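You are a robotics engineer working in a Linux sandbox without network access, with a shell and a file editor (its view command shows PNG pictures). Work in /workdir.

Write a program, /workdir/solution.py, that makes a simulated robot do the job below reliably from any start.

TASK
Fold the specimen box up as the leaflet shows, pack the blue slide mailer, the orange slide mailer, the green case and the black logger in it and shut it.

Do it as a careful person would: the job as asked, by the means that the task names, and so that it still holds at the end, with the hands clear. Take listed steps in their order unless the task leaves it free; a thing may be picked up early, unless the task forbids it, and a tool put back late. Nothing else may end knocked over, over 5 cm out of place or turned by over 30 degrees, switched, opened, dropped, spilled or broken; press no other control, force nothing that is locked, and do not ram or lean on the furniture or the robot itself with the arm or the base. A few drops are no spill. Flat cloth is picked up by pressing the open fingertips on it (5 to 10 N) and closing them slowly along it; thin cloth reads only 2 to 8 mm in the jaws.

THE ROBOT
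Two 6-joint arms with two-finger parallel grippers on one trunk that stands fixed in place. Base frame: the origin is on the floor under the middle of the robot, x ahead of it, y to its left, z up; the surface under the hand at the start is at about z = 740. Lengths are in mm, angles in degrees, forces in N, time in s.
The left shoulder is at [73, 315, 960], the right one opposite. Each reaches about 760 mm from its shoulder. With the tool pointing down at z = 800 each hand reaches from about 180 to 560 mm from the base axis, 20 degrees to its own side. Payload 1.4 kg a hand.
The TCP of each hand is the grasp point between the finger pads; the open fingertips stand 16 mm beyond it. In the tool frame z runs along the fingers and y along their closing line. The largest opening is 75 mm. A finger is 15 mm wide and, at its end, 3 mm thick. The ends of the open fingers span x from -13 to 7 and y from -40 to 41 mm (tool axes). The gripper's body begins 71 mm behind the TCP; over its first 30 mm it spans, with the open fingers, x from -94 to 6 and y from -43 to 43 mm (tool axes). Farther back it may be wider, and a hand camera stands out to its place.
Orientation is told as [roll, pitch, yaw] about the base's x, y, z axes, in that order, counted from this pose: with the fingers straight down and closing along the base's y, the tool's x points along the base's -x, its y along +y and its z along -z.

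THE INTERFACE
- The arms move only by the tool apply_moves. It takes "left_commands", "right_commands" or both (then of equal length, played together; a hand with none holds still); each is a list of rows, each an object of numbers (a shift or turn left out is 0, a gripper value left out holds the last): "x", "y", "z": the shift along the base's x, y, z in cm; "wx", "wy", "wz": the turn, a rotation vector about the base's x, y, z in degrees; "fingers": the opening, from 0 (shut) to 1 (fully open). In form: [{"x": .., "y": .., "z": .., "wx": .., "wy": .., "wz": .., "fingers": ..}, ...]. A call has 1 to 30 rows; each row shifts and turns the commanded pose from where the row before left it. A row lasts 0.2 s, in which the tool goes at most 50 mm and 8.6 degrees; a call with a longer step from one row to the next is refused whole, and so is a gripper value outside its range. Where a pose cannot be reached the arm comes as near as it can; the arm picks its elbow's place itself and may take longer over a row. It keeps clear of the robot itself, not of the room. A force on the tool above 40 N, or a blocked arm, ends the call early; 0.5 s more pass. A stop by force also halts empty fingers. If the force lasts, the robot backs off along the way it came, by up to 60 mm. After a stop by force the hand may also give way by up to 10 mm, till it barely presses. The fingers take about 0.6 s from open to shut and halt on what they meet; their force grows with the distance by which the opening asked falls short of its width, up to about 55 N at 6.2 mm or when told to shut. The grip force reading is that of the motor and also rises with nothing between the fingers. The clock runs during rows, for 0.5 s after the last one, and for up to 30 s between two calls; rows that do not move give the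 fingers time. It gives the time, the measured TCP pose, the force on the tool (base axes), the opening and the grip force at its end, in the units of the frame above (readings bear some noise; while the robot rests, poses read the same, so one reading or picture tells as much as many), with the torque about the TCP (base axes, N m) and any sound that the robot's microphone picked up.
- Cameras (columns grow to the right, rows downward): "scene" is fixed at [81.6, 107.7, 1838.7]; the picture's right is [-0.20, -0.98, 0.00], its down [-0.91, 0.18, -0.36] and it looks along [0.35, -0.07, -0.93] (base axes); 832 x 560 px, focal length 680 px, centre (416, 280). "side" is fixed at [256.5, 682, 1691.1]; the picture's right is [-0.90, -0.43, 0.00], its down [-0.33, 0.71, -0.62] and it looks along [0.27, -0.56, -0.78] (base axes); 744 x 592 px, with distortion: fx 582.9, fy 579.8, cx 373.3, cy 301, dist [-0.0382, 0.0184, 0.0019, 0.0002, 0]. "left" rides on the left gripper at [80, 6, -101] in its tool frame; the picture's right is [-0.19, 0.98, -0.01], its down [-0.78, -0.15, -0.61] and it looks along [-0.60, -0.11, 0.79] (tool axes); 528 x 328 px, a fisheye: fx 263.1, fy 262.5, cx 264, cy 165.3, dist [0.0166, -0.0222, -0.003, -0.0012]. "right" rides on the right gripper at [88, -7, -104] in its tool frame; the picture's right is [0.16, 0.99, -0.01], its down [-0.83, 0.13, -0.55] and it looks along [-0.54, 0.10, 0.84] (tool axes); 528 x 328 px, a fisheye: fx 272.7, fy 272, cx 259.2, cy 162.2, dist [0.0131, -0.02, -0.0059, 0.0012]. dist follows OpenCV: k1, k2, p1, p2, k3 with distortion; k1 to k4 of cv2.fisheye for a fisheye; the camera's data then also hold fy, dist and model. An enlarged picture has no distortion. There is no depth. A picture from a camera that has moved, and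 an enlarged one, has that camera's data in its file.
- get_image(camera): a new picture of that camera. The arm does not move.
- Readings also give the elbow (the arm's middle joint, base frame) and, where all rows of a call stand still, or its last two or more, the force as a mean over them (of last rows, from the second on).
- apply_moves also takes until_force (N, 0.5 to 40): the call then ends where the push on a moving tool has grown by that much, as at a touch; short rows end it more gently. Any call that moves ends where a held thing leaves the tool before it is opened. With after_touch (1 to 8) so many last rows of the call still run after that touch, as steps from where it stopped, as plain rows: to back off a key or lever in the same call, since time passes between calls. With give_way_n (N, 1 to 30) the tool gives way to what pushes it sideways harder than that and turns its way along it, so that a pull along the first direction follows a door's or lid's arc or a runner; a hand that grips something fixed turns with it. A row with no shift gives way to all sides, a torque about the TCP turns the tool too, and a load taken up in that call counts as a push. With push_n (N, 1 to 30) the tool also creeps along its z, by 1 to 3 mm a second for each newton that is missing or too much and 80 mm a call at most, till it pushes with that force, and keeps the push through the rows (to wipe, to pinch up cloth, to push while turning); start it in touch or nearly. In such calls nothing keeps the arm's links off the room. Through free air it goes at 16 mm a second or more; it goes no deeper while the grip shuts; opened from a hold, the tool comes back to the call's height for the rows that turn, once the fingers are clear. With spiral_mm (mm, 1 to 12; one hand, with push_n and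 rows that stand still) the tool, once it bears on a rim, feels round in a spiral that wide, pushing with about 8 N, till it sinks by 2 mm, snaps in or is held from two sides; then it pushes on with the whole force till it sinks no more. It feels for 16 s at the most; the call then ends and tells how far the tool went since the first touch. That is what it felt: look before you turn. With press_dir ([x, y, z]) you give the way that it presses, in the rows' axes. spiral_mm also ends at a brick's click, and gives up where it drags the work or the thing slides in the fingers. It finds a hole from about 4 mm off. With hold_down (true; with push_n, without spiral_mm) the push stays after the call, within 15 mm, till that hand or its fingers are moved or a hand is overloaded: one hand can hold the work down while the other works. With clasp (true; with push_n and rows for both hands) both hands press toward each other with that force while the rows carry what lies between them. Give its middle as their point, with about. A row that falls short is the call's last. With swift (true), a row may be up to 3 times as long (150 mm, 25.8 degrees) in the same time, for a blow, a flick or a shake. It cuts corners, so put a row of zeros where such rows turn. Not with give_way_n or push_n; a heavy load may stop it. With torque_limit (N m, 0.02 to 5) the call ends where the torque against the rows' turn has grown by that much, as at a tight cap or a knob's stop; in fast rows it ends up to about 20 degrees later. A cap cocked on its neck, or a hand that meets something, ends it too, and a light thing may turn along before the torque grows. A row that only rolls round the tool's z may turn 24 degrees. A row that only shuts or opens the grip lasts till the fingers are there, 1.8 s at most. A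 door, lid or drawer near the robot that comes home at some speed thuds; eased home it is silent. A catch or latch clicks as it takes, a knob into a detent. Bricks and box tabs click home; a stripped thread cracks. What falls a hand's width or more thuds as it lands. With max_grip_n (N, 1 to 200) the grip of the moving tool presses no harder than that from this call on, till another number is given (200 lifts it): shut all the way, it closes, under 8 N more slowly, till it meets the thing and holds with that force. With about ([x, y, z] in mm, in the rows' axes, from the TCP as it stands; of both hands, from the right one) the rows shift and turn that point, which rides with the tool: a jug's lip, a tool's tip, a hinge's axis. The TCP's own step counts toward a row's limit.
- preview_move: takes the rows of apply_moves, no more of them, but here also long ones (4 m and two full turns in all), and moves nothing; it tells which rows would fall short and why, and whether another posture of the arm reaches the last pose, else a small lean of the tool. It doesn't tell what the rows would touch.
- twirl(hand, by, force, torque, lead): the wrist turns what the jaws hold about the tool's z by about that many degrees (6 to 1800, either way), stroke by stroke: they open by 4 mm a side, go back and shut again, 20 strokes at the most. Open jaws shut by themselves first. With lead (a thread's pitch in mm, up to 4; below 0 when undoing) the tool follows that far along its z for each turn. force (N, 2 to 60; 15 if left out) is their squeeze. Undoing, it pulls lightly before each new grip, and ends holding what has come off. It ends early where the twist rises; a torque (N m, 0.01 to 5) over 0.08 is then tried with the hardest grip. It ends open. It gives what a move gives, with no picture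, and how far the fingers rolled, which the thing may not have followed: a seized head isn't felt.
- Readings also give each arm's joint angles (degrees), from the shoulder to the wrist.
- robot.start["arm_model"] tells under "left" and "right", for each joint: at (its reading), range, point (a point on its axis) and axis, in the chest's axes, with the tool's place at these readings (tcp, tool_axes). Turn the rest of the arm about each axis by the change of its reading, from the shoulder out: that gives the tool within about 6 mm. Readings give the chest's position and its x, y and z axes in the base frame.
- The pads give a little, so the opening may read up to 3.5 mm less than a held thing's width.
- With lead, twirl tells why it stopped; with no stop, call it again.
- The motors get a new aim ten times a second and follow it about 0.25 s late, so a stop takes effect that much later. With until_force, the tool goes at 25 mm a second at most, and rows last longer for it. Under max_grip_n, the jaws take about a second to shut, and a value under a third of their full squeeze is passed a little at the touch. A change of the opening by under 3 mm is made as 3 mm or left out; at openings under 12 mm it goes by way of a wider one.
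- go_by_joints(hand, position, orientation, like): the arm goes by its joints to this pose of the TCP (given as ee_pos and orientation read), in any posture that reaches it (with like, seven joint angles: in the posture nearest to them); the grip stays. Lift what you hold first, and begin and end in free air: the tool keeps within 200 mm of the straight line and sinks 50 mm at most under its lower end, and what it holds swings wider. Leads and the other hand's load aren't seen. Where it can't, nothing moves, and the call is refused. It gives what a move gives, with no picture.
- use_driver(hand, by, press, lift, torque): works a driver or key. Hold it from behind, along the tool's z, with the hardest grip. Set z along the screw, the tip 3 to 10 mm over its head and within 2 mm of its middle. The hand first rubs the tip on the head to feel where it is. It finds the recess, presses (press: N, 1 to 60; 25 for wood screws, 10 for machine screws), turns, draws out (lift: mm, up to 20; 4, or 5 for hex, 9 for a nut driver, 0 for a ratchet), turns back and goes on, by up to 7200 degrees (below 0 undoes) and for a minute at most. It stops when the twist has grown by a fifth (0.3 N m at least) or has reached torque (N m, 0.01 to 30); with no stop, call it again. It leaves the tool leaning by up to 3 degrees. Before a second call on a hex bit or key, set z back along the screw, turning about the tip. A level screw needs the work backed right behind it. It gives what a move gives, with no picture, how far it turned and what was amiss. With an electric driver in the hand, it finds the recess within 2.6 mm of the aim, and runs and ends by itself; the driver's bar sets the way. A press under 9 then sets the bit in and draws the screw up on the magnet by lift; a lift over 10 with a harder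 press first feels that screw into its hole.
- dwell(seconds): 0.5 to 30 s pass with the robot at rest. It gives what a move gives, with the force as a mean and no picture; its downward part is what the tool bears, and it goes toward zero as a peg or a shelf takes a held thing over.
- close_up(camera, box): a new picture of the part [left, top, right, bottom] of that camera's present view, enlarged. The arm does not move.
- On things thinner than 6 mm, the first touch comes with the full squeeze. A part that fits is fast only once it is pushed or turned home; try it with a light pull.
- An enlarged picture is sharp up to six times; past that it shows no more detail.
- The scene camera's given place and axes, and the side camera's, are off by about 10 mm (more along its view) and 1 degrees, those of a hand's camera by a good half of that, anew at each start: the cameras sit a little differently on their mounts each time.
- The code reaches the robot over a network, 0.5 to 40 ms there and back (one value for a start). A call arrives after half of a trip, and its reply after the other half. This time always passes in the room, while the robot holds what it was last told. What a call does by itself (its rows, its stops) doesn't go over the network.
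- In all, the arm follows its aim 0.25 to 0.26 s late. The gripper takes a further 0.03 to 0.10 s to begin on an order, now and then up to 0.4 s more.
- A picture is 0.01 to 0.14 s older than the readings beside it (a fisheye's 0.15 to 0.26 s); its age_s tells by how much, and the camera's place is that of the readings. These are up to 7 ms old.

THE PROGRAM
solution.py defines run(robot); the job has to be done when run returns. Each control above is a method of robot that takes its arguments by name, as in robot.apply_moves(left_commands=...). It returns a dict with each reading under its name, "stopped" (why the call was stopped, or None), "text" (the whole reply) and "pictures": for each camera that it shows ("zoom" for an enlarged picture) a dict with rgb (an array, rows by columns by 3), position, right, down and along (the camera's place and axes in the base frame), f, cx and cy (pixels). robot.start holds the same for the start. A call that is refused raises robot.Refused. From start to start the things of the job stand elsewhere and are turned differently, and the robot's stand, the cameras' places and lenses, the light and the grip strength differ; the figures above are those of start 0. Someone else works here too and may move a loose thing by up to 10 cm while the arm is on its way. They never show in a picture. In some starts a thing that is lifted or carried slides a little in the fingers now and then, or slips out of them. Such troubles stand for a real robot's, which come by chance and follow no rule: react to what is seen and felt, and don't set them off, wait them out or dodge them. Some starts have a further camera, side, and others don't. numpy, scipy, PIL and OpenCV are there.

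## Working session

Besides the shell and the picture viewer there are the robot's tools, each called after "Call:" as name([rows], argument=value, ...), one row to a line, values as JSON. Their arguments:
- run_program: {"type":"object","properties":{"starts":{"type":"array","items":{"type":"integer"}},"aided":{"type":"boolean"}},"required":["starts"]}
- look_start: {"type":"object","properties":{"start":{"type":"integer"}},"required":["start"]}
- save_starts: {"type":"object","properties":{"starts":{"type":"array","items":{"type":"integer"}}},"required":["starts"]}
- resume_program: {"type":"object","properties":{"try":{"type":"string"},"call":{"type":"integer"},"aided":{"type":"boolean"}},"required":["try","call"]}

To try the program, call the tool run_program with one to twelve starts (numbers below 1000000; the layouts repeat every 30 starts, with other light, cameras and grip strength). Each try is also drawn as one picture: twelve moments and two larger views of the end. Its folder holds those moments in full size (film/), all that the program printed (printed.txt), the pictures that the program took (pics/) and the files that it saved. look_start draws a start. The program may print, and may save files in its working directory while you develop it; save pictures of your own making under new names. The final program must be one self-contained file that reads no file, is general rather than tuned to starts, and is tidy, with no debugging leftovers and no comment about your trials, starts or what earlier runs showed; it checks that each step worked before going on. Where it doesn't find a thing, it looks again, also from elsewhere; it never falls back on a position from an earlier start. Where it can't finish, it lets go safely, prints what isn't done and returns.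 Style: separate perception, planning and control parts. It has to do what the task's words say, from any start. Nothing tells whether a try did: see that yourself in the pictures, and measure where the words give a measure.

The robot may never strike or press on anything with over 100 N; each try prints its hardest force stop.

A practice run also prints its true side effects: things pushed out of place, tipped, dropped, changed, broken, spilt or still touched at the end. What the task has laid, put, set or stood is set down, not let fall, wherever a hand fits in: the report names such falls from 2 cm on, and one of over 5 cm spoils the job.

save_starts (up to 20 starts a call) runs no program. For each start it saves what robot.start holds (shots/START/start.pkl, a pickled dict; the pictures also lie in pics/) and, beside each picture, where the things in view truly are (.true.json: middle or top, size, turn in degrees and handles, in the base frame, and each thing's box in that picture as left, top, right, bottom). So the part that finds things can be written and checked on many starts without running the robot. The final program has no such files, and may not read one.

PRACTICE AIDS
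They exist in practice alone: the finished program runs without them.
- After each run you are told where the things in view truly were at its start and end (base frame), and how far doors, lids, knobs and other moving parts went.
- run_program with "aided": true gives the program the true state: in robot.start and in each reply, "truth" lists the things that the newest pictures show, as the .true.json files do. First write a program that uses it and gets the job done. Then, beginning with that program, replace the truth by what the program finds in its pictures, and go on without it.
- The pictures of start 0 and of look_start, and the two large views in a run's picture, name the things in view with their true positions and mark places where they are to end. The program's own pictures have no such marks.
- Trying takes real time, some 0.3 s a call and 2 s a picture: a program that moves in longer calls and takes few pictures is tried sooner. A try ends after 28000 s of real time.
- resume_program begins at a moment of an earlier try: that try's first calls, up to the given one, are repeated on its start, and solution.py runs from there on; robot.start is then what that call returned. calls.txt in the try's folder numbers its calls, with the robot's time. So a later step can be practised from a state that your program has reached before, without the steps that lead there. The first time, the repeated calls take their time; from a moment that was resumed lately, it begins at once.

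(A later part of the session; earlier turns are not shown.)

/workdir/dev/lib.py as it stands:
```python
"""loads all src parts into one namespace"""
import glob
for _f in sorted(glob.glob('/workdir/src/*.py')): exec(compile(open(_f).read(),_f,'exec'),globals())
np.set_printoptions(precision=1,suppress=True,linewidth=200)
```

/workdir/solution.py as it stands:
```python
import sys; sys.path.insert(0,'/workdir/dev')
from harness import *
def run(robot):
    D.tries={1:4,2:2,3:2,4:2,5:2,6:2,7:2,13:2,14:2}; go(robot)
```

```bash
cd /workdir; cat src/e_control.py src/b2_table.py src/c_clearance.py
```

```text
# ======================================================================================
# Control
# ======================================================================================

FRICTION_LAG = vec(0.35, 0.3, 0.35, 0.35, 0.4, 0.3)     # how far each joint trails its command
COMMAND_LOW = JOINT_LOW + vec(0, 0, ELBOW_CRANK + 6, 0, 0, 0)    # the elbow is never sent straight
ROW_SHIFT, ROW_TURN, ROWS_PER_CALL = 45.0, 8.0, 30
Command = namedtuple('Command', 'p R opening')


class Arm:
    """Turns true aims into commands for one soft, slightly misread arm."""

    def __init__(self, hand, reply):
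        self.hand, self.model = hand, Kinematics(hand)
        self.opening, self.load = reply[hand + '_grip_width'], np.zeros((0, 3))
        self.rebase(reply)

    def rebase(self, reply):
        """Takes the place where the arm stands as its aim."""
        self.sent = read_pose(reply, self.hand)
        self.lead, self.extra = np.zeros(6), np.zeros(3)
        self.q = self.joints(reply)
        self.aim = self.model.aim(self.q)

    def remodel(self, model):
        self.model, self.aim = model, model.aim(self.q)

    def joints(self, reply):
        return inverse(self.hand, *read_pose(reply, self.hand))[0]

    def command(self, aim):
        """The commanded pose and opening that bring the tool to an aim."""
        q, room = self.model.inverse(aim)
        if room < 0:
            raise Trouble(f'the {self.hand} hand cannot reach {aim.point().round()}')
        self.lead = np.clip(self.lead + 1.5 * (q - self.q), -FRICTION_LAG, FRICTION_LAG)
        self.q, self.aim, chain = q, aim, self.model.forward(q)
        bend = load_deflection(chain, aim) + load_deflection(chain, aim.pushing(self.extra))
        return Command(*forward(self.hand, np.clip(q + bend + self.lead, COMMAND_LOW, JOINT_HIGH))[:2], self.opening)

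    def posture(self, q=None, opening=None):
        return Posture(self.model.forward(self.q if q is None else q), self.opening if opening is None else opening, self.load)


class Arms:
    """Moves both arms along aims and keeps the newest readings."""

    def __init__(self, robot):
        self.robot, self.reply = robot, robot.start
        self.arm = {hand: Arm(hand, self.reply) for hand in HANDS}
        self.clicks = 0                         # how many have been heard so far

    def call(self, control, **arguments):
        try:
            reply = getattr(self.robot, control)(**arguments)
        except self.robot.Refused as refusal:
            raise Trouble(f'{control} was refused: {refusal}') from refusal
        if 'left_ee_pos' in reply:
            self.reply = reply
        self.clicks += sum(line.count('click') for line in reply['text'].splitlines() if line.startswith('heard'))
        return reply

    def aim(self, hand):
        return self.arm[hand].aim

    def where(self, hand):
        """Where the tool truly is."""
        return self.arm[hand].model.aim(self.arm[hand].joints(self.reply))

    def models(self):
        return {hand: arm.model for hand, arm in self.arm.items()}

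    def postures(self):
        return [arm.posture(arm.joints(self.reply), self.width(hand)) for hand, arm in self.arm.items()]

    def width(self, hand):
        return self.reply[hand + '_grip_width']

    def force(self, hand):
        return np.array(self.reply[hand + '_contact_force'], float)

    def wait(self, seconds):
        while seconds > 0:
            self.call('dwell', seconds=float(np.clip(seconds, 0.5, 30)))
            seconds -= 30

    def grip(self, hand, opening, rest=4, **options):
        self.move({hand: []}, {hand: opening}, rest=rest, **options)

    def insist(self, hand, way, most, tolerance=2.0):
        """Pushes harder along a direction, by `most` at the most, till the fingertips are at their aim."""
        aim, extra = self.aim(hand), 0.0
        for _ in range(6):
            short = (aim.point() - self.where(hand).point()) @ way
            if short < tolerance or extra >= most:
                break
            extra = min(extra + 0.5 + 0.3 * short, most)
            self.move({hand: [aim.pushing(aim.force + extra * way)]})
        return extra

    def settle(self, *hands, most=8.0, tolerance=2.0):
        """Finds the extra force that brings the fingertips to their aim. It stays on till `relax`."""
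        for _ in range(4):
            misses = {hand: self.aim(hand).point() - self.where(hand).point() for hand in hands}
            if max(map(np.linalg.norm, misses.values())) < tolerance:
                break
            for hand, miss in misses.items():
                arm = self.arm[hand]
                arm.extra = arm.extra + np.linalg.solve(compliance(arm.model.forward(arm.q)), miss)
                arm.extra *= min(1, most / np.linalg.norm(arm.extra))
            self.move({hand: [self.aim(hand)] for hand in hands})

    def squeeze(self, hand, way, stiffness, most, tolerance=1.5):
        """Like `settle` for two hands that press against each other, this one along a direction; only their distance counts.

        Returns how far what lies between them has slid that way.
        """
        other = HANDS[hand == 'left']
        for last in 6 * [False] + [True]:
            ahead, slid = ((self.where(h).point() - self.aim(h).point()) @ way for h in (hand, other))
            if last or abs(slid - ahead) < tolerance:
                return slid
            push = np.clip(self.arm[hand].extra @ way + np.clip(stiffness * (slid - ahead), -2.5, 2.5), -most, most)
            self.arm[hand].extra, self.arm[other].extra = push * way, -push * way
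            self.move({h: [self.aim(h)] for h in HANDS})

    def relax(self, *hands):
        for hand in hands:
            self.arm[hand].extra = np.zeros(3)

    def resync(self, hands=HANDS):
        """Makes the read pose the commanded one, which is not known exactly after a stop."""
        for hand in hands:
            reply = self.reply
            self.arm[hand].sent = read_pose(reply, hand)
            with suppress(Trouble):
                self.call('go_by_joints', hand=hand, position=list(reply[hand + '_ee_pos']),
                          orientation=list(reply[hand + '_orientation']), like=list(reply[hand + '_joint angles']))

    def move(self, paths, openings=None, speed=100.0, turning=35.0, rest=1, **options):
        """Plays lists of aims, the hands' k-th aims together. An opening is a number, or a list with one per aim.

        Card that slides off a finger is no reason to stop; a load that leaves the fingers is.
        """
        before = {hand: dict(vars(self.arm[hand])) for hand in paths}
        try:
            plan = self._plan(paths, openings or {}, speed, turning)
        except Trouble:
            for hand, state in before.items():
                vars(self.arm[hand]).update(state)
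            raise
        still = plan[-1] if plan else {hand: Command(*self.arm[hand].sent, self.arm[hand].opening) for hand in paths}
        self._play(plan + [still] * rest, any(len(self.arm[hand].load) for hand in paths), options)

    def _plan(self, paths, openings, speed, turning):
        plan, widths = [], {}
        for hand, width in openings.items():
            if np.ndim(width):
                widths[hand] = list(width)
            else:
                self.arm[hand].opening = width
        for k in range(max(len(path) for path in paths.values())):
            legs = {hand: (self.aim(hand), path[k] if k < len(path) else self.aim(hand)) for hand, path in paths.items()}
            ramps = {hand: (self.arm[hand].opening, w[min(k, len(w) - 1)]) for hand, w in widths.items()}
            count = max(self._rows_needed(a, b, speed, turning) for a, b in legs.values())
            for part in np.arange(1, count + 1) / count:
                for hand, (a, b) in ramps.items():
                    self.arm[hand].opening = a + (b - a) * part
                plan.append(self._commands({hand: a.blend(b, part) for hand, (a, b) in legs.items()}))
        return plan

    def _commands(self, aims):
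        return {hand: self.arm[hand].command(aim) for hand, aim in aims.items()}

    @staticmethod
    def _rows_needed(a, b, speed, turning):
        seconds = max(np.linalg.norm(b.point() - a.point()) / speed, np.linalg.norm(turn_of(b.R @ a.R.T)) / turning,
                      np.linalg.norm(b.force - a.force) / 15)
        return max(1, int(np.ceil(seconds / 0.2 - 0.1)))

    def _short_rows(self, plan):
        """The plan with steps put in wherever one is too long for a row."""
        short, last = [], {hand: self.arm[hand].sent for hand in plan[0]}
        for commands in plan:
            legs = {hand: (c.p - last[hand][0], turn_of(c.R @ last[hand][1].T)) for hand, c in commands.items()}
            count = int(max(max(np.linalg.norm(shift) / ROW_SHIFT, np.linalg.norm(turn) / ROW_TURN)
                            for shift, turn in legs.values())) + 1
            for part in np.arange(1, count + 1) / count:
                short.append({hand: Command(last[hand][0] + part * shift, rot(part * turn) @ last[hand][1], commands[hand].opening)
                              for hand, (shift, turn) in legs.items()})
            last = commands
        return short

    def _row(self, hand, command):
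        p, R = self.arm[hand].sent
        self.arm[hand].sent = command[:2]
        values = (*(command.p - p) / 10, *turn_of(command.R @ R.T), np.clip(command.opening / FULL_OPENING, 0, 1))
        return dict(zip(('x', 'y', 'z', 'wx', 'wy', 'wz', 'fingers'), map(float, values)))

    def _play(self, plan, laden, options):
        while plan:
            plan = self._short_rows(plan)
            part, hands = plan[:ROWS_PER_CALL], list(plan[0])
            rows = {hand + '_commands': [self._row(hand, commands[hand]) for commands in part] for hand in hands}
            reply = self.call('apply_moves', **rows, **options)
            stop = reply['stopped'] or ''
            if 'held thing left' in stop and not laden:
                idle = {hand: Command(*arm.sent, arm.opening) for hand, arm in self.arm.items()}
                row = re.search(r'row (\d+)', stop)
                done = min(int(row.group(1)) if row else len(part), len(plan) - 1)
                plan = [{**idle, **commands} for commands in plan[done:]]
                self.resync()
            elif stop or 'out of reach' in reply['text']:
                for hand in HANDS if stop else hands:
                    self.arm[hand].rebase(reply)
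                    self.resync([hand])
                raise Trouble('a move ended early: ' + (stop or 'out of reach'))
            else:
                plan = plan[ROWS_PER_CALL:]
# ======================================================================================
# Perception: the table and the loose things on it
# ======================================================================================

ITEM_SIZES = {'blue slide mailer': vec(84, 30, 18), 'orange slide mailer': vec(84, 30, 18),
              'green case': vec(49, 36, 18), 'black logger': vec(56, 33, 17)}
TRAY_SHADE = 0.4                                # log ratio of the tray's floor to a middling grey
LEAFLET_HALF, LEAFLET_LEAN = vec(110, 212, 155), 25


def ramp(values, low, high):
    return np.clip((values - low) / (high - low), 0, 1).astype(np.float32)


def commonest_colour(view, points):
    if len(points) < 20:
        return None
    colours = np.log(view.colours(points[None])[0] + 15)
    alike = np.abs(colours[::5, None] - colours).max(-1) < 0.1
    return np.median(colours[alike[alike.sum(1).argmax()]], axis=0)


class TopView:
    """A picture laid on a level plane. Its colours are told as log ratios to the table's."""

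    def __init__(self, view, table, middle, half, cell):
        rows, columns = (np.arange(-h, h + 0.1, cell) for h in half)
        self.points = middle + np.stack(np.broadcast_arrays(rows[:, None], columns, 0.0), -1)
        self.cell, self.seen = cell, view.sees(self.points)
        self.set_tone(np.log(view.colours(self.points) + 15) - table)

    def set_tone(self, tone):
        self.tone, self.white = tone, ramp(tone.min(-1), 0.1, 0.4) * self.seen
        self.bare = ramp(np.abs(tone.mean(-1) + 0.03), 0.42, 0.26) * ramp(np.ptp(tone, axis=-1), 0.2, 0.1) * self.seen

    def at(self, values, points):
        cells = (points - self.points[0, 0]) / self.cell
        return map_coordinates(values.astype(np.float32), [cells[..., 0], cells[..., 1]], order=1)

    def coloured_like(self, name):
        red, green, blue = np.moveaxis(self.tone, -1, 0)
        return self.seen * {'blue': ramp(blue - red, 0.2, 0.6) * ramp(green - red, 0, 0.15) * ramp(blue - green, -0.1, 0.1),
                            'orange': ramp(red - blue, 0.4, 0.8) * ramp(red - green, 0.25, 0.45),
                            'green': ramp(green - np.maximum(red, blue), 0.06, 0.25),
                            'black': ramp(self.tone.max(-1), -0.1, -0.4)}[name.split()[0]]


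def spot_item(top, name, where):
    """The likeliest rough pose of an item, whose top is a coloured rim round a white label, and how well it matches (1: fully)."""
    size, colour = ITEM_SIZES[name], top.coloured_like(name)
    span = np.arange(-int(66 / top.cell), int(66 / top.cell) + 1) * top.cell

    def mean(values, mask):
        return cv2.filter2D(values, -1, (mask / mask.sum()).astype(np.float32), borderType=cv2.BORDER_CONSTANT)

    def best_at(yaw):
        along, across = span[:, None] * cos(yaw) + span * sin(yaw), span * cos(yaw) - span[:, None] * sin(yaw)
        beyond = np.maximum(np.abs(along) - size[0] / 2, np.abs(across) - size[1] / 2)
        label = (np.abs(along) < 0.34 * size[0]) & (np.abs(across) < 0.36 * size[1])
        match = where * (mean(colour - others, (beyond < 0) & ~label) * (0.5 + mean(inside, label))
                         - 1.5 * mean(colour, np.abs(beyond - 19) < 4))
        return Block(top.points.reshape(-1, 3)[match.argmax()] - size[2] / 2 * W, size / 2, rot(yaw * W)), match.max()

    inside = np.maximum(top.white, 0.2 * colour)
    others = sum(top.coloured_like(other) for other in ITEM_SIZES if other != name and 'black' not in other)
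    return max(map(best_at, range(0, 180, 15)), key=lambda found: found[1])


def outline_item(view, table, name, near):
    """The cuboid whose outline is that of the item's colour near a point of its top; None if it is not seen whole."""
    size, top = ITEM_SIZES[name], TopView(view, table, near, (75, 75), 0.75)
    around, brightest = np.linalg.norm(top.points - near, axis=-1) < 30, top.tone.max(-1)
    colour = brightest < 0.62 * np.percentile(brightest[around], 4) if 'black' in name else top.coloured_like(name) > 0.4
    _, whites, stats, _ = cv2.connectedComponentsWithStats((top.white > 0.3).astype(np.uint8))
    thing = colour | (whites > 0) & (stats[whites, cv2.CC_STAT_AREA] * top.cell ** 2 < size[0] * size[1])
    patches = cv2.connectedComponents(cv2.dilate(thing.astype(np.uint8), np.ones((5, 5))))[1] * thing
    patch = patches == 1 + np.bincount(patches[around], minlength=2)[1:].argmax()
    if patch.sum() < 200 or not top.seen[cv2.dilate(patch.astype(np.uint8), np.ones((5, 5))) > 0].all():
        return None
    points, ray = top.points[patch], near - view.t
    foot = size[2] * ray / ray[2] * vec(1, 1, 0)        # where the item's foot appears, from its top
    options = []
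    for yaw in range(0, 90, 2):
        R = rot(yaw * W)
        low, high = np.percentile(points @ R, (0.5, 99.5), axis=0) - (np.minimum(foot @ R, 0), np.maximum(foot @ R, 0))
        length, width = (high - low)[:2]
        options.append((length * width + np.abs(foot @ R) @ (width, length, 0), yaw, length, width, R @ (low + high) / 2))
    _, yaw, length, width, middle = min(options)
    if width > length:
        yaw, length, width = yaw + 90, width, length
    if not (-15 < length - size[0] < 12 and size[2] - 5 < width < size[1] + 10):
        return None
    return Block(middle - size[2] / 2 * W, vec(max(length, size[0]), width, size[2]) / 2, rot(yaw * W))


def find_item(view, table, name, around, half, allowed=None):
    """Looks for an item that lies within a rectangle round a point of its floor; None if it is not found."""
    top = TopView(view, table, around + ITEM_SIZES[name][2] * W, np.add(half, 66), 2.5)
    shade = cv2.medianBlur((255 * ramp(top.tone.mean(-1), 0, -0.3)).astype(np.uint8), 41) * (0.3 / 255)
    top.set_tone(top.tone + shade[..., None])
    where = top.seen if allowed is None else allowed(top.points)
    for _ in range(3):
        rough, match = spot_item(top, name, where)
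        item = outline_item(view, table, name, rough.middle + rough.half[2] * W) if match > 0.3 else None
        if item or match <= 0.3:
            return item
        where = where & (rough.distances(top.points) > 15)
    return None


def spot_in_tray(view, name, box):
    """Like `spot_item` in the tray, where the light is uneven and the items may touch."""
    top = TopView(view, 0, box.point((CARD + ITEM_SIZES[name][2]) * W), (160, 160), 2.0)
    floor = (np.abs(box.local(top.points)[..., :2]) < (76, 64)).all(-1) & top.seen
    if floor.sum() < 1000:
        return None, 0.0
    tone = top.tone - cv2.morphologyEx(top.tone.mean(-1), cv2.MORPH_CLOSE, np.ones((11, 11)))[..., None]
    top.set_tone(tone - np.median(tone[floor], axis=0) + TRAY_SHADE)
    return spot_item(top, name, floor)


def find_table_edge(top, box):
    """A point on the table's near edge, and the level direction from it onto the table."""
    usable = top.seen & (box.distances(top.points) > 8)
    tone = cv2.blur(top.tone, (5, 3))
    change = np.roll(tone, -3, 0) - np.roll(tone, 3, 0)
    step = ramp(np.abs(change).max(-1) + 2 * np.ptp(change, axis=-1), 0.05, 0.3) * np.roll(usable, 3, 0) * np.roll(usable, -3, 0)
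    step *= np.roll(top.bare, -5, 0) * ramp(np.ptp(np.roll(tone, -5, 0), axis=-1), 0.15, 0.03)
    lines, ys = grid((150, 3), (15, 0.5)) + (290, 0), np.arange(-500, 700, 10.0)
    xs = lines[:, :1] - np.tan(np.radians(lines[:, 1:])) * ys
    x, turn = lines[top.at(step, np.stack(np.broadcast_arrays(xs, ys, 0.0), -1)).sum(1).argmax()]
    return vec(x, 0, top.points[0, 0, 2]), rot(turn * W) @ U


def find_leaflet(top, box):
    """The space behind the leaflet's foot, a straight border between the table and a bright face; None if there is none."""
    face = ramp(cv2.dilate(top.tone.mean(-1), np.ones((3, 3))), 0.15, 0.35) * top.seen * (box.distances(top.points) > 5)
    step = (np.roll(face, -3, 0) + np.roll(face, -12, 0)) * np.roll(1 - face, 3, 0) * np.roll(1 - face, 12, 0) * top.seen / 2
    step = cv2.dilate(step.astype(np.float32), np.ones((3, 1)))
    middles = top.points[::2, ::5][top.points[::2, ::5, 0] > 480]
    best, most = None, 0.3
    for (turn,) in grid((36, 1.5)):
        R = rot(turn * W)
        match = top.at(step, middles[:, None] + np.linspace(-1, 1, 22)[:, None] * (LEAFLET_HALF[1] - 8) * R[:, 1]).mean(1)
        if match.max() > most:
            foot, R = middles[match > match.max() - 0.02].mean(0), R @ rot(LEAFLET_LEAN * V)
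            best, most = Block(foot + R @ (LEAFLET_HALF * (1, 0, 1)), LEAFLET_HALF, R), match.max()
    return best
# ======================================================================================
# Planning: clearances and paths through free air
# ======================================================================================

# Capsules (link, one end, other end, radius). Links: upper arm, forearm, wrist, hand, two fingers.
CAPSULES = [(0, (0, 0, 0), (264, 0, 0), 45), (1, (0, 0, 0), (15, 0, 55), 50), (1, (30, 0, 55), (252, 0, 0), 36),
            (2, (0, -15, 0), (0, 15, 0), 36), (2, (74, 0, 45), (74, 0, 75), 36), (2, (25, 0, 45), (50, 0, 70), 32),
            (3, (-44, 0, -166), (-44, 0, -95), 33), (3, (-80, 26, -76), (-8, 26, -76), 21),
            (3, (-80, -26, -76), (-8, -26, -76), 21), (3, (-14, 0, -115), (85, 0, -113), 10),
            (3, (95, 0, -112), (96, 0, -111), 22)]
CAPSULES += [(link, *c) for link in (4, 5) for c in (
    ((0, 2, 14), (0, 12, -55), 8), ((-10, 3, 5), (-50, 10, -45), 8), ((-85, 10, -60), (0, 15, -58), 15))]
CAPSULE_LINK = np.array([c[0] for c in CAPSULES])
CAPSULE_ENDS = np.array([c[1:3] for c in CAPSULES], float)
CAPSULE_RADIUS = np.array([c[3] for c in CAPSULES], float)
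FINGERS_FROM = 11
PLATE = Block(vec(40, 0, 853), vec(122, 427, 42), np.eye(3))        # it carries the arms


def finger_skin():
    """Points on one finger, its pad at y = 0."""
    points = []
    for depth in np.arange(0, 55, 4.0):
        back, front, thick = -6 - 0.94 * depth, 6 + 0.1 * depth, 3 + 0.3 * depth
        points += [(x, y, 17 - depth) for x in np.linspace(back, front, 4) for y in (0, thick)]
    return np.array(points)


FINGER_SKIN = finger_skin()


def link_frames(chain, opening):
    joints, across = chain.points[1:5], chain.axes[1]
    origins, frames = list(joints[:3]), []
    for a, b in zip(joints, joints[1:]):
        x = unit(b - a)
        frames.append(np.stack([x, across, cross(x, across)], 1))
    half = chain.R[:, 1] * opening / 2
    origins += [chain.p, chain.p + half, chain.p - half]
    frames += [chain.R, chain.R, chain.R * vec(1, -1, 1)]
    return np.array(origins), np.array(frames)


class Posture:
    """The space that an arm takes up, with points of its load in the tool frame."""

    def __init__(self, chain, opening, load=np.zeros((0, 3))):
        origins, frames = link_frames(chain, opening)
        self.ends = origins[CAPSULE_LINK, None] + np.einsum('kij,knj->kni', frames[CAPSULE_LINK], CAPSULE_ENDS)
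        self.fingers = np.vstack([FINGER_SKIN @ frames[k].T + origins[k] for k in (4, 5)])
        self.load = load @ chain.R.T + chain.p

    def balls(self, fine=True, whole=False):
        """Centres and radii of balls that fill the arm from the elbow on; with `fine`, the fingers' true skin is used."""
        keep = np.arange(len(CAPSULES)) > (-1 if whole else 1)
        if fine:
            keep[FINGERS_FROM:] = False
            keep[[-1, -4]] = True
        a, b = self.ends[keep, 0], self.ends[keep, 1]
        centres = (a + (b - a) * np.linspace(0, 1, 7)[:, None, None]).reshape(-1, 3)
        radii = np.tile(CAPSULE_RADIUS[keep], 7)
        if fine:
            return np.vstack([centres, self.fingers, self.load]), np.r_[radii, np.zeros(len(self.fingers) + len(self.load))]
        return centres, radii

    def gap_to_arm(self, other):
        a, c = self.ends[:, None, 0], other.ends[None, :, 0]
        d1, d2, r = self.ends[:, None, 1] - a, other.ends[None, :, 1] - c, a - c
        l1, l2, b = (d1 * d1).sum(-1), (d2 * d2).sum(-1), (d1 * d2).sum(-1)
        r1, r2 = (d1 * r).sum(-1), (d2 * r).sum(-1)
        s = np.clip((b * r2 - r1 * l2) / np.maximum(l1 * l2 - b * b, 1e-9), 0, 1)
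        t = np.clip((b * s + r2) / l2, 0, 1)
        s = np.clip((b * t - r1) / l1, 0, 1)
        distance = np.linalg.norm(r + d1 * s[..., None] - d2 * t[..., None], axis=-1)
        return (distance - CAPSULE_RADIUS[:, None] - CAPSULE_RADIUS).min()

    def gap_to(self, thing, fine=True):
        centres, radii = self.balls(fine)
        return (thing.distances(centres) - radii).min()

    def gap_to_level(self, height, fingers=True):
        centres, radii = self.balls()
        return (centres[:, 2] - radii)[fingers | (radii > 0)].min() - height


class Room:
    """What is known of the things around the arms."""

    def __init__(self):
        self.table = 740.0                      # height of the table top
        self.edge = None                        # a point on its near edge, and the way from there onto it
        self.box = None
        self.blocks = {}                        # the leaflet and the items, by name

    def inside_edge(self, points):
        return (points - self.edge[0]) @ self.edge[1]

    def gaps(self, posture, other):
        """For each obstacle, how much more room a travelling arm has than it needs."""
        gaps = [posture.gap_to_arm(other) - 28, posture.gap_to(PLATE, False) - 28, posture.gap_to_level(self.table) - 35]
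        return np.array(gaps + [posture.gap_to(thing) - 20 for thing in (self.box, *self.blocks.values()) if thing is not None])


def parked(hand, wide=False):
    """A pose at the robot's side from which the arm does not hide the box, or with `wide`, the table."""
    x, y = (110, 540) if wide else (260, 420)
    point = vec(x, y * SIDE[hand], 935)
    return Aim.of(point, tool_axes(-W, vec(-1, 0 if wide else 0.6 * SIDE[hand], 0)))


def joint_line(q0, q1, stride=1.0):
    count = int(np.ceil((np.abs(q1 - q0) / vec(4, 4, 4, 7, 7, 7)).max() / stride + 1e-6))
    return q0 + (q1 - q0) * np.linspace(0, 1, count + 1)[1:, None]


def free_path(model, q0, q1, gaps):
    """Joint angles along a way through free air, or None. Near its ends it may be as tight as they are."""
    def needed(q):
        return np.minimum(0, np.minimum(*(g - 3 + 0.5 * np.abs(q - end)[:3].max() for g, end in ends)))

    def clear(a, b):
        key = a.tobytes() + b.tobytes()
        if key not in known:
            known[key] = all((gaps(q) >= needed(q)).all() for q in chance.permutation(joint_line(a, b, 0.6)))
        return known[key]

    def retreats(q):
        aim = model.aim(q)
        inward = unit((shoulder(model.hand) - aim.p) * vec(1, 1, 0))
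        found = [q]
        for back, up in ((0, 40), (60, 0), (0, 90), (70, 70), (0, 150)):
            options = (model.inverse(aim.backed(back).shifted(up * W + pull * inward)) for pull in (0, 30, 60))
            found += [there for there, reach in options if reach > 6][:1]
        return found

    def length(route):
        return sum(len(joint_line(a, b)) for a, b in zip(route, route[1:]))

    known, ends, chance = {}, [(gaps(q0), q0), (gaps(q1), q1)], np.random.default_rng(0)
    rest = model.inverse(parked(model.hand))[0]
    pairs = [(a, b) for a in retreats(q0) for b in retreats(q1)]
    detours = (q0 + q1 + rest) / 3 + chance.normal(size=(60, 6)) * vec(20, 15, 15, 20, 20, 40)
    for middle in [[], [rest]] + [[q] for q in np.clip(detours, JOINT_LOW + 10, JOINT_HIGH - 10)]:
        for route in sorted(([q0, a, *middle, b, q1] for a, b in pairs), key=length):
            if all(clear(a, b) for a, b in zip(route, route[1:])):
                return np.vstack([joint_line(a, b) for a, b in zip(route, route[1:]) if a is not b])
    return None
```

```bash
cd /workdir; cat dev/harness.py | head -150; cat dev/stub dev/build.py dev/o dev/dryall
```

```text
"""practice harness: compares with truth, keeps state for resume, compact log"""
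import lib
from lib import *
import pickle, sys, glob, traceback, time, io, os
TRUE={'front':'front wall','ridge':'wall top','inner':'inner wall','back':'back wall','lid':'lid','flap':'lid flap'}
def truename(n,mirror):
    if n in TRUE: return TRUE[n]
    s,r=n.split(' ',1); return ('right' if (s=='far')!=mirror else 'left')+' '+{'wing':'lid wing'}.get(r,r)
SHORT=lambda n:''.join(w[0] for w in n.split()) if ' ' in n else n
def tidy(o): return re.sub(r' +',' ',re.sub(r'\.0?([ \],])',r'\1',o)).replace('[ ','[').replace('-0 ','0 ').replace('-0]','0]')
class Spy:
    def __init__(s,robot): s.r=robot; s.start=robot.start; s.n=0; s.truth=robot.start.get('truth') or []; s.Refused=robot.Refused; s.pics=0; s.seen={}
    def __getattr__(s,name):
        def f(**k):
            r=getattr(s.r,name)(**k); s.n+=1
            if r.get('pictures'): s.pics+=1
            else: s.seen={}
            s.seen.update({t['name'].replace('specimen box ',''):t for t in r.get('truth') or []})
            snd=[l[:230] for l in r['text'].split('\n') if l.strip() and ('out of reach' in l or not l.startswith(('left','right','chest','clock')))] if name in('apply_moves','dwell') else 0
            if snd: print(f'   [{s.n}]',snd)
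            return r
        return f
def pack_view(v): return dict(R=v.R,t=v.t,focal=v.focal,centre=v.centre,fisheye=v.fisheye,rgb=cv2.imencode('.png',v.rgb.astype(np.uint8))[1],free=cv2.imencode('.png',v.free)[1])
def unpack_view(d):
    v=View(dict(right=d['R'][:,0],down=d['R'][:,1],along=d['R'][:,2],position=d['t'],f=d['focal'][0],fy=d['focal'][1],cx=d['centre'][0]+.5,cy=d['centre'][1]+.5,rgb=cv2.imdecode(d['rgb'],1)))
    v.fisheye=d['fisheye']; v.free=cv2.imdecode(d['free'],0); return v
class Dev:
    trust=False; snaps=True; gauge=None
D=Dev()
def true_angles(spy,box):
    T=spy.seen; m=np.linalg.det(box.R)<0
    return {n:T[truename(n,m)]['now'] for n in PANELS if n!='base' and truename(n,m) in T and 'now' in T[truename(n,m)]}
def to_work(p): return D.gauge[0]@vec(*p)+D.gauge[1]
def true_pose(spy,box):
    t=spy.seen.get('specimen box')
    if not t or D.gauge is None: return None,0
    return Box(D.gauge[0]@rot(t['yaw']*W)*vec(np.linalg.det(box.R),1,1),to_work(t['centre'])),t['tilt']
def head(s,tag): return f"[{s.arms.robot.n}|{s.arms.reply['clock']:.0f}s|p{s.arms.robot.pics}] {tag}:"
def note(s,tag,P=None,half=200,fit=None):
    spy,box=s.arms.robot,s.room.box
    if tag=='check':
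        sh,tu=box.way_to(fit.box)
        if half<.5 or np.linalg.norm(sh)>4 or abs(tu)>2: print(tidy(head(s,tag)+f' {P}/{half:.2f} {sh[:2].round()} {tu:.0f}'))
        return
    if tag=='see':
        A=true_angles(spy,box); tb,tilt=true_pose(spy,box); b=fit.box; o=head(s,'see')+' %d/%.2f'%agreement(fit)+f' v{len(P)}'
        if tb:
            sh,tu=tb.way_to(b)
            if np.linalg.norm(sh)>2 or abs(tu)>1.2 or tilt>1: o+=f' ERR {sh[:2].round()} {tu:.1f} tilt {tilt}'
        sh,tu=box.way_to(b)
        if np.linalg.norm(sh)>4 or abs(tu)>2: o+=f' moved {sh[:2].round()} {tu:.0f}'
        for n in PANEL_NAMES[1:]:
            if n in A and abs(A[n]-b.angles[n])>4: o+=f" {SHORT(n)}={b.angles[n]:.0f}!{A[n]:.0f}"
            elif abs(box.angles[n]-b.angles[n])>5 or half.get(n,0)>10 and abs(b.angles[n])>3: o+=f" {SHORT(n)}={b.angles[n]:.0f}"+('' if n in A else '?')
        print(tidy(o))
        pickle.dump(dict(views=[pack_view(v) for v in P],doubts=half,box=(box.R,box.t,box.angles),fit=(b.R,b.t,b.angles),true=tb and (tb.R,tb.t),A=A),open(f'see{spy.n:04d}.pkl','wb'))
        if D.trust: b.angles.update({n:a for n,a in A.items() if abs(a-b.angles[n])>4})
        return
    if D.snaps: s.look('scene',np.array([box.point(50*V+30*W) if P is None else P]),half*1.25)
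    A=true_angles(spy,box); tb,tilt=true_pose(spy,box); o=head(s,tag)
    if tb:
        sh,tu=box.way_to(tb)
        if np.linalg.norm(sh)>3 or abs(tu)>2: o+=f' off{sh[:2].round()} {tu:.0f}'
        if tilt>1: o+=f' t{tilt:.0f}'
    last=getattr(D,'last',{}); o+=''.join(f' {SHORT(n)}={a:.0f}' for n,a in A.items() if abs(a-last.get(n,0))>2); D.last={**last,**{n:a for n,a in A.items() if abs(a-last.get(n,0))>2}}
    for h in HANDS:
        a=s.arms.aim(h)
        if min(np.linalg.norm(a.p-parked(h,w).p) for w in(0,1))>5: o+=f" |{h[0]} e{(s.arms.where(h).point()-a.point()).round()} F{s.arms.force(h).round()} g{s.arms.width(h):.0f}"
    print(tidy(o))
def safe_note(*a,**k):
    try: note(*a,**k)
    except Trouble: raise
    except Exception: traceback.print_exc(limit=-1,file=sys.stdout)
Eyes.note=safe_note
class P_(pickle.Pickler):
    def persistent_id(s,o): return 'robot' if isinstance(o,Spy) else None
def dump(job):
    for v in [*job.eyes.told.values(),job.eyes.scene]: v.rgb=v.light=None; v._edge_maps={}
    f=io.BytesIO(); P_(f).dump((job,D.gauge,job.arms.robot.n,getattr(D,'last',{}))); import zlib; return zlib.compress(f.getvalue())
def restore(blob,spy):
    import zlib
    u=pickle.Unpickler(io.BytesIO(zlib.decompress(blob))); u.persistent_load=lambda i:spy; job,D.gauge,spy.n,D.last=u.load(); return job
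def key(r): return np.r_[r['left_ee_pos'],r['right_ee_pos'],r['left_orientation'],r['right_orientation']]
def mark(job,k,tag):
    D.hist.append(dict(clock=job.arms.reply['clock'],key=key(job.arms.reply),k=k,n=job.arms.robot.n,blob=dump(job))); pickle.dump(D.hist,open('hist.pkl','wb'))
    print(f'== {k} {tag}: call {job.arms.robot.n} ({time.time()-D.t0:.0f}s real)')
def go(robot,until=99,resume=None,trust=False,snaps=True):
    """resume=(run folder prefix, step number)"""
    sys.stdout=open('out.txt','w',buffering=1); spy=Spy(robot); D.trust,D.snaps,D.t0,D.hist=trust,snaps,time.time(),[]; k0=0
    try:
        if resume:
            H=pickle.load(open(glob.glob(f'/workdir/runs/{resume[0]}/hist.pkl')[0],'rb')); k0=resume[1]; D.hist=[h for h in H if h['k']<k0]
            job=restore([h for h in H if h['k']==k0][0]['blob'],spy)
        else:
            job=Job(spy); job.get_ready(); b=job.room.box; T=spy.seen
            if 'specimen box' in T:
                t=T['specimen box']; c=vec(*t['centre']); ys=[wrap(heading(vec(*T[n]['centre'])-c)-a-t['yaw']) for n,a in(('lid',90),('lid flap',90),('inner wall',-90)) if n in T]
                G=rot((heading(b.R[:,1])-90-t['yaw']-(np.mean(ys) if ys else 0))*W); D.gauge=G,b.t-G@c
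                print(tidy(f'box {b.t.round()} gauge {(b.t-c).round()} {heading(G[:,0]):.1f} edge {job.room.edge[0][0]:.0f} home {job.folder.home.t[0]:.0f} lid {job.folder.lid} items '+' '.join(str((k.middle-to_work(T[n]['centre'])).round()) for n,k in job.room.blocks.items() if n in T)))
        D.job=job
        for k,step in enumerate(job.steps()):
            if k<k0: continue
            mark(job,k,step.what)
            if k>=until: break
            job.achieve(step._replace(tries=min(step.tries,getattr(D,'tries',{}).get(k,99))))
        else: print('== DONE')
    except Exception: traceback.print_exc(limit=-3,file=sys.stdout)
#!/bin/bash
# stub "python statement(s)" -> solution.py practice stub
printf "import sys; sys.path.insert(0,'/workdir/dev')\nfrom harness import *\ndef run(robot):\n    %s\n" "$1" > /workdir/solution.py
cd /workdir/dev && python3 -c "import lib"
"""src/*.py -> solution.py without the practice notes"""
import glob,re,ast
parts=[''.join(l for l in open(f) if '.note(' not in l).strip('\n') for f in sorted(glob.glob('/workdir/src/*.py'))]
s='\n\n\n'.join(parts)+'\n'; ast.parse(s); open('/workdir/solution.py','w').write(s); print(len(s.splitlines()),'lines; longest',max(map(len,s.splitlines())))
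#!/bin/bash
# o RUN [start] [grep pattern]
for d in $(ls -dv /workdir/runs/$1_start${2:-*}); do echo "##### $(basename $d)"; grep -v '^ *~*\^*~*$' $d/out.txt | grep -E "${3:-.}" | cut -c1-260; done
#!/bin/bash
# dryall SEED UNTIL starts...
cd /workdir/dev; s=$1; u=$2; shift 2; mkdir -p /tmp/dry; rm -f /tmp/dry/*.txt
printf "%s\n" ${@:-$(seq 0 29)} | OMP_NUM_THREADS=1 OPENBLAS_NUM_THREADS=1 xargs -P2 -I{} sh -c "python3 dry.py {} \$(( $s>0 ? $s*100+{} : 0 )) $u > /tmp/dry/{}.txt 2>&1"
```

```bash
cd /workdir; for s in 907 910 901; do echo == $s; dev/o 052 $s | tail -32 | cut -c1-260; done; du -sh runs; df -h /workdir | tail -1
```

```text
== 907
== 10 pack the black logger: call 434 (1925s real)
[441|1098s|p153] gripped: |l e[-2 -1 -1] F[1 0 -1] g33
[446|1109s|p154] set down: |l e[-4 -1 -1] F[0 0 2] g33
[453|1115s|p158] see: 1420/0.60 v3
== 11 pack the blue slide mailer: call 453 (1958s real)
[461|1135s|p161] gripped: |l e[0 4 -1] F[0 0 0] g30
[467|1149s|p162] set down: |l e[-4 0 -3] F[0 0 0] g30
[474|1155s|p166] see: 1232/0.61 v3
== 12 pack the orange slide mailer: call 474 (1999s real)
[482|1175s|p169] gripped: lid=0 fw=92 |r e[-1 -1 -4] F[0 -2 0] g30
[488|1189s|p170] set down: |r e[-3 1 -4] F[-1 0 2] g30
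[495|1194s|p174] see: 1363/0.61 v3
== 13 fold in the flap: call 495 (2042s real)
[504|1213s|p178] see: 998/0.68 v3 inner=96!101
[520|1241s|p179] lid [-1 -1 -3]: lid=86 flap=4 |l e[1 1 1] F[1 0 0] g9 |r e[1 -1 0] F[0 1 3] g2
[528|1264s|p180] flap: lid=49 flap=91 |l e[1 0 1] F[-1 0 -1] g9 |r e[-1 1 -4] F[1 1 1] g2
[539|1284s|p183] see: 1425/0.70 v3 back=30!26 lid=43!48 flap=49!44
== 14 shut the lid: call 539 (2211s real)
[542|1284s|p186] see: 1425/0.66 v3 back=29 lid=44!48 flap=49!44
[552|1303s|p188] lowering [0.1 -4.9 0 ]: back=89 lid=54 flap=44 |l e[-2 0 -2] F[-1 0 0] g0 |r e[-3 1 -2] F[0 0 1] g22
[555|1306s|p189] lowering [0 -2.7 0 ]: back=83 lid=63 |l e[-2 -2 -1] F[1 1 0] g0 |r e[-4 -1 -9] F[-1 -2 -1] g70
[558|1310s|p190] lowering [0 -1.1 0 ]: back=86 lid=74 |l e[-3 -1 -2] F[1 1 -1] g0 |r e[-3 -1 -5] F[-1 -1 0] g67
[563|1312s|p193] see: 1186/0.62 v3 back=87 lid=73 flap=44
[567|1320s|p194] pushing [0 0 0]: flap=80 |l e[-1 -2 1] F[0 3 -1] g24 |r e[-4 -1 -4] F[0 -2 1] g67
[569|1322s|p195] flap in [0 0 0]: lid=72 flap=98 |l e[-1 1 -1] F[0 3 -1] g24 |r e[-4 0 -2] F[0 -4 3] g67
[571|1324s|p196] dipped: lid=78 flap=102 |l e[-1 0 1] F[-1 5 0] g24 |r e[-4 1 -2] F[-1 -3 3] g67
[574|1327s|p197] alone: flap=99 |l e[1 1 0] F[0 0 1] g24 |r e[0 -2 -1] F[0 0 0] g67
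[577|1336s|p198] pressed 0: lid=88 |l e[1 2 0] F[0 0 -1] g24 |r e[-3 0 -3] F[1 0 3] g0
[579|1339s|p199] free: flap=91 |l e[1 0 1] F[1 0 -1] g24 |r e[-2 0 -3] F[0 -1 2] g0
[587|1380s|p202] see: 870/0.68 v3 back=89 lid=89? flap=71!90
[590|1380s|p205] see: 857/0.66 v3 flap=71!90
== DONE
== 910
[501|1182s|p180] gripped: |l e[0 -1 0] F[-1 -1 0] g16
[507|1195s|p181] set down: |l e[-6 1 -3] F[0 0 0] g16
[514|1201s|p185] see: 1817/0.52 v3
== 11 pack the blue slide mailer: call 514 (2022s real)
[521|1214s|p188] gripped: |l e[-3 -1 -2] F[0 0 0] g30
[526|1226s|p189] set down: |l e[-3 5 -3] F[0 -1 1] g30
[533|1232s|p193] see: 1355/0.54 v3
== 12 pack the orange slide mailer: call 533 (2055s real)
[540|1246s|p196] gripped: |l e[-3 0 -3] F[0 -1 2] g30
[545|1256s|p197] set down: |l e[-6 -3 -3] F[-1 0 2] g30
[552|1262s|p201] see: 1414/0.54 v3
== 13 fold in the flap: call 552 (2090s real)
[561|1276s|p205] see: 1205/0.65 v3
[577|1305s|p206] lid [-2 -1 -1]: lid=82 flap=4 |l e[0 0 0] F[0 0 0] g9 |r e[2 0 4] F[1 0 3] g2
[584|1326s|p207] flap: lid=50 flap=89 |l e[-1 -1 0] F[0 0 0] g9 |r e[0 5 -2] F[0 -1 1] g2
[595|1346s|p210] see: 1210/0.73 v3 back=25 lid=47 flap=41
== 14 shut the lid: call 595 (2260s real)
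[598|1346s|p213] see: 1215/0.73 v3 back=24 lid=47 flap=41
[608|1365s|p215] lowering [0 -4.2 0 ]: back=89 lid=55 flap=42 |l e[-4 -1 -6] F[0 1 0] g0 |r e[0 0 -2] F[1 -1 1] g22
[612|1369s|p216] lowering [0 -3.4 0 ]: lid=61 |l e[-4 -1 -5] F[1 1 0] g0 |r e[-2 0 -9] F[0 0 0] g70
[615|1372s|p217] lowering [0 -1.3 0 ]: back=86 lid=74 |l e[-5 -2 -6] F[1 0 0] g0 |r e[-2 -2 -6] F[-1 -1 1] g67
[620|1375s|p220] see: 996/0.61 v3 back=86 lid=76 flap=43
[624|1382s|p221] pushing [0 0 0]: lid=72 flap=77 |l e[-1 -1 -3] F[0 3 -1] g24 |r e[-3 0 -5] F[-1 -3 2] g67
[629|1388s|p222] flap in [0 2.3 0 ]: back=89 lid=66 flap=102 |l e[-1 2 -5] F[-1 2 -1] g24 |r e[-3 3 -2] F[0 -2 3] g67
[631|1390s|p223] dipped: lid=74 |l e[-1 4 -3] F[0 2 0] g24 |r e[-3 1 -2] F[-2 -4 4] g67
[634|1393s|p224] alone: back=86 flap=99 |l e[0 2 -4] F[1 0 0] g24 |r e[1 -2 -3] F[1 1 -1] g67
[641|1406s|p225] pressed 10: lid=82 |l e[1 2 -4] F[2 1 -4] g24 |r e[-4 1 3] F[-1 -2 17] g0
[643|1409s|p226] free: off[-2 27] 0 t7 lid=92 flap=88 |l e[-4 4 -30] F[1 -2 -11] g24 |r e[-5 1 -5] F[0 -1 16] g0
[651|1451s|p229] see: 1047/0.33 v3 ERR [-5 -59] 0.7 tilt 0 moved [-14 19] -5 back=111? lid=69!95 flap=56!85
[655|1451s|p233] see: 1000/0.61 v3 moved [-9 78] -5 back=87? lid=97 flap=88
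[658|1451s|p236] see: 994/0.62 v3
== DONE
== 901
[555|1242s|p193] see: 1042/0.70 v3 back=28 lid=46 flap=43
[565|1261s|p195] lowering [0.1 4.6 0 ]: back=88 lid=54 flap=43 |l e[-3 -1 -1] F[0 1 0] g22 |r e[-3 -1 -3] F[-1 -1 1] g0
[568|1264s|p196] lowering [0 2.1 0 ]: back=84 lid=62 |l e[-5 1 -6] F[-1 1 -1] g70 |r e[-4 1 -2] F[-1 -1 -1] g0
[571|1268s|p197] lowering [0 1.4 0 ]: back=86 lid=74 |l e[-5 1 -4] F[0 0 0] g67 |r e[-2 0 -3] F[-1 0 0] g0
[576|1270s|p200] see: 953/0.51 v3 back=85 lid=75 flap=43
[580|1278s|p201] pushing [0 0 0]: lid=71 flap=78 |l e[-6 0 -3] F[-1 3 3] g67 |r e[0 1 -2] F[0 -4 0] g24
[582|1279s|p202] flap in [0 0 0]: back=88 lid=68 flap=97 |l e[-6 -2 -1] F[0 5 4] g67 |r e[0 -3 -4] F[1 -3 -2] g24
[584|1281s|p203] dipped: lid=75 flap=102 |l e[-5 -3 0] F[-1 4 3] g67 |r e[0 -2 -2] F[0 -4 -1] g24
[587|1285s|p204] alone: lid=77 flap=99 |l e[0 1 1] F[0 0 0] g67 |r e[2 -3 -2] F[0 0 1] g24
[590|1293s|p205] pressed 0: lid=86 |l e[-3 -1 3] F[-2 1 6] g0 |r e[2 -4 -2] F[1 1 -1] g24
[592|1297s|p206] free: flap=91 |l e[-3 0 1] F[0 0 2] g0 |r e[1 -1 -1] F[0 1 0] g24
[600|1337s|p209] see: 824/0.58 v3 back=74!87 lid=84? flap=86
[603|1337s|p212] see: 836/0.61 v3 back=74!87
[606|1337s|p215] see: 804/0.59 v3 back=74!87 lid=81? flap=90
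[616|1358s|p217] lowering [0 4 0]: lid=89 |l e[0 0 0] F[0 1 0] g19 |r e[-3 1 -3] F[0 -1 0] g0
[618|1360s|p218] lowering [0 4 0]: flap=89 |l e[-4 2 -4] F[1 1 2] g65 |r e[-3 1 -3] F[1 -1 0] g0
[624|1367s|p219] lowering [0 1 0]: |l e[-5 3 -6] F[0 1 0] g68 |r e[-4 3 -3] F[0 1 0] g0
[629|1370s|p222] see: 848/0.54 v3 back=92!87 lid=80!91 flap=72!89 fbe=85!89
[633|1377s|p223] pushing [0 0 0]: off[-1 5] -1 t2 |l e[-9 3 -8] F[0 2 0] g68 |r e[-1 3 -3] F[2 -1 -3] g24
[641|1386s|p224] flap in [0.1 8.6 0 ]: off[-1 7] 0 t12 back=91 flap=92 fbe=93 nbe=93 |l e[-11 3 -9] F[-1 11 0] g69 |r e[1 0 0] F[0 -11 -2] g23
[643|1388s|p225] dipped: off[0 10] 2 t5 |l e[-12 3 -9] F[-1 12 1] g67 |r e[3 -1 1] F[1 -11 1] g23
[646|1391s|p226] alone: off[-2 10] 1 back=88 lid=92 flap=88 nbe=90 |l e[0 -1 0] F[0 0 0] g66 |r e[1 -6 -3] F[0 0 0] g24
[649|1400s|p227] pressed 0: off[-2 10] 1 |l e[-8 6 -10] F[0 0 1] g0 |r e[0 -5 -3] F[0 0 0] g24
[651|1403s|p228] free: off[-2 13] 1 |l e[-8 6 -10] F[-1 0 1] g0 |r e[2 0 1] F[0 1 0] g24
[659|1444s|p231] see: 762/0.66 v3 moved [-1 12] 2 back=74!88 lid=95? flap=86 fbe=85!89 nbe=85!89
[662|1444s|p234] see: 759/0.64 v3 back=74!88 fbe=85!89 nbe=85!89
Traceback (most recent call last):
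  File "/workdir/dev/harness.py", line 105, in go
    job.achieve(step._replace(tries=min(step.tries,getattr(D,'tries',{}).get(k,99))))
  File "/workdir/src/i_job.py", line 106, in achieve
    raise Trouble('several tries did not work')
lib.Trouble: several tries did not work
3.6G	runs
/dev/vda        252G  5.3G   76G   7% /
```

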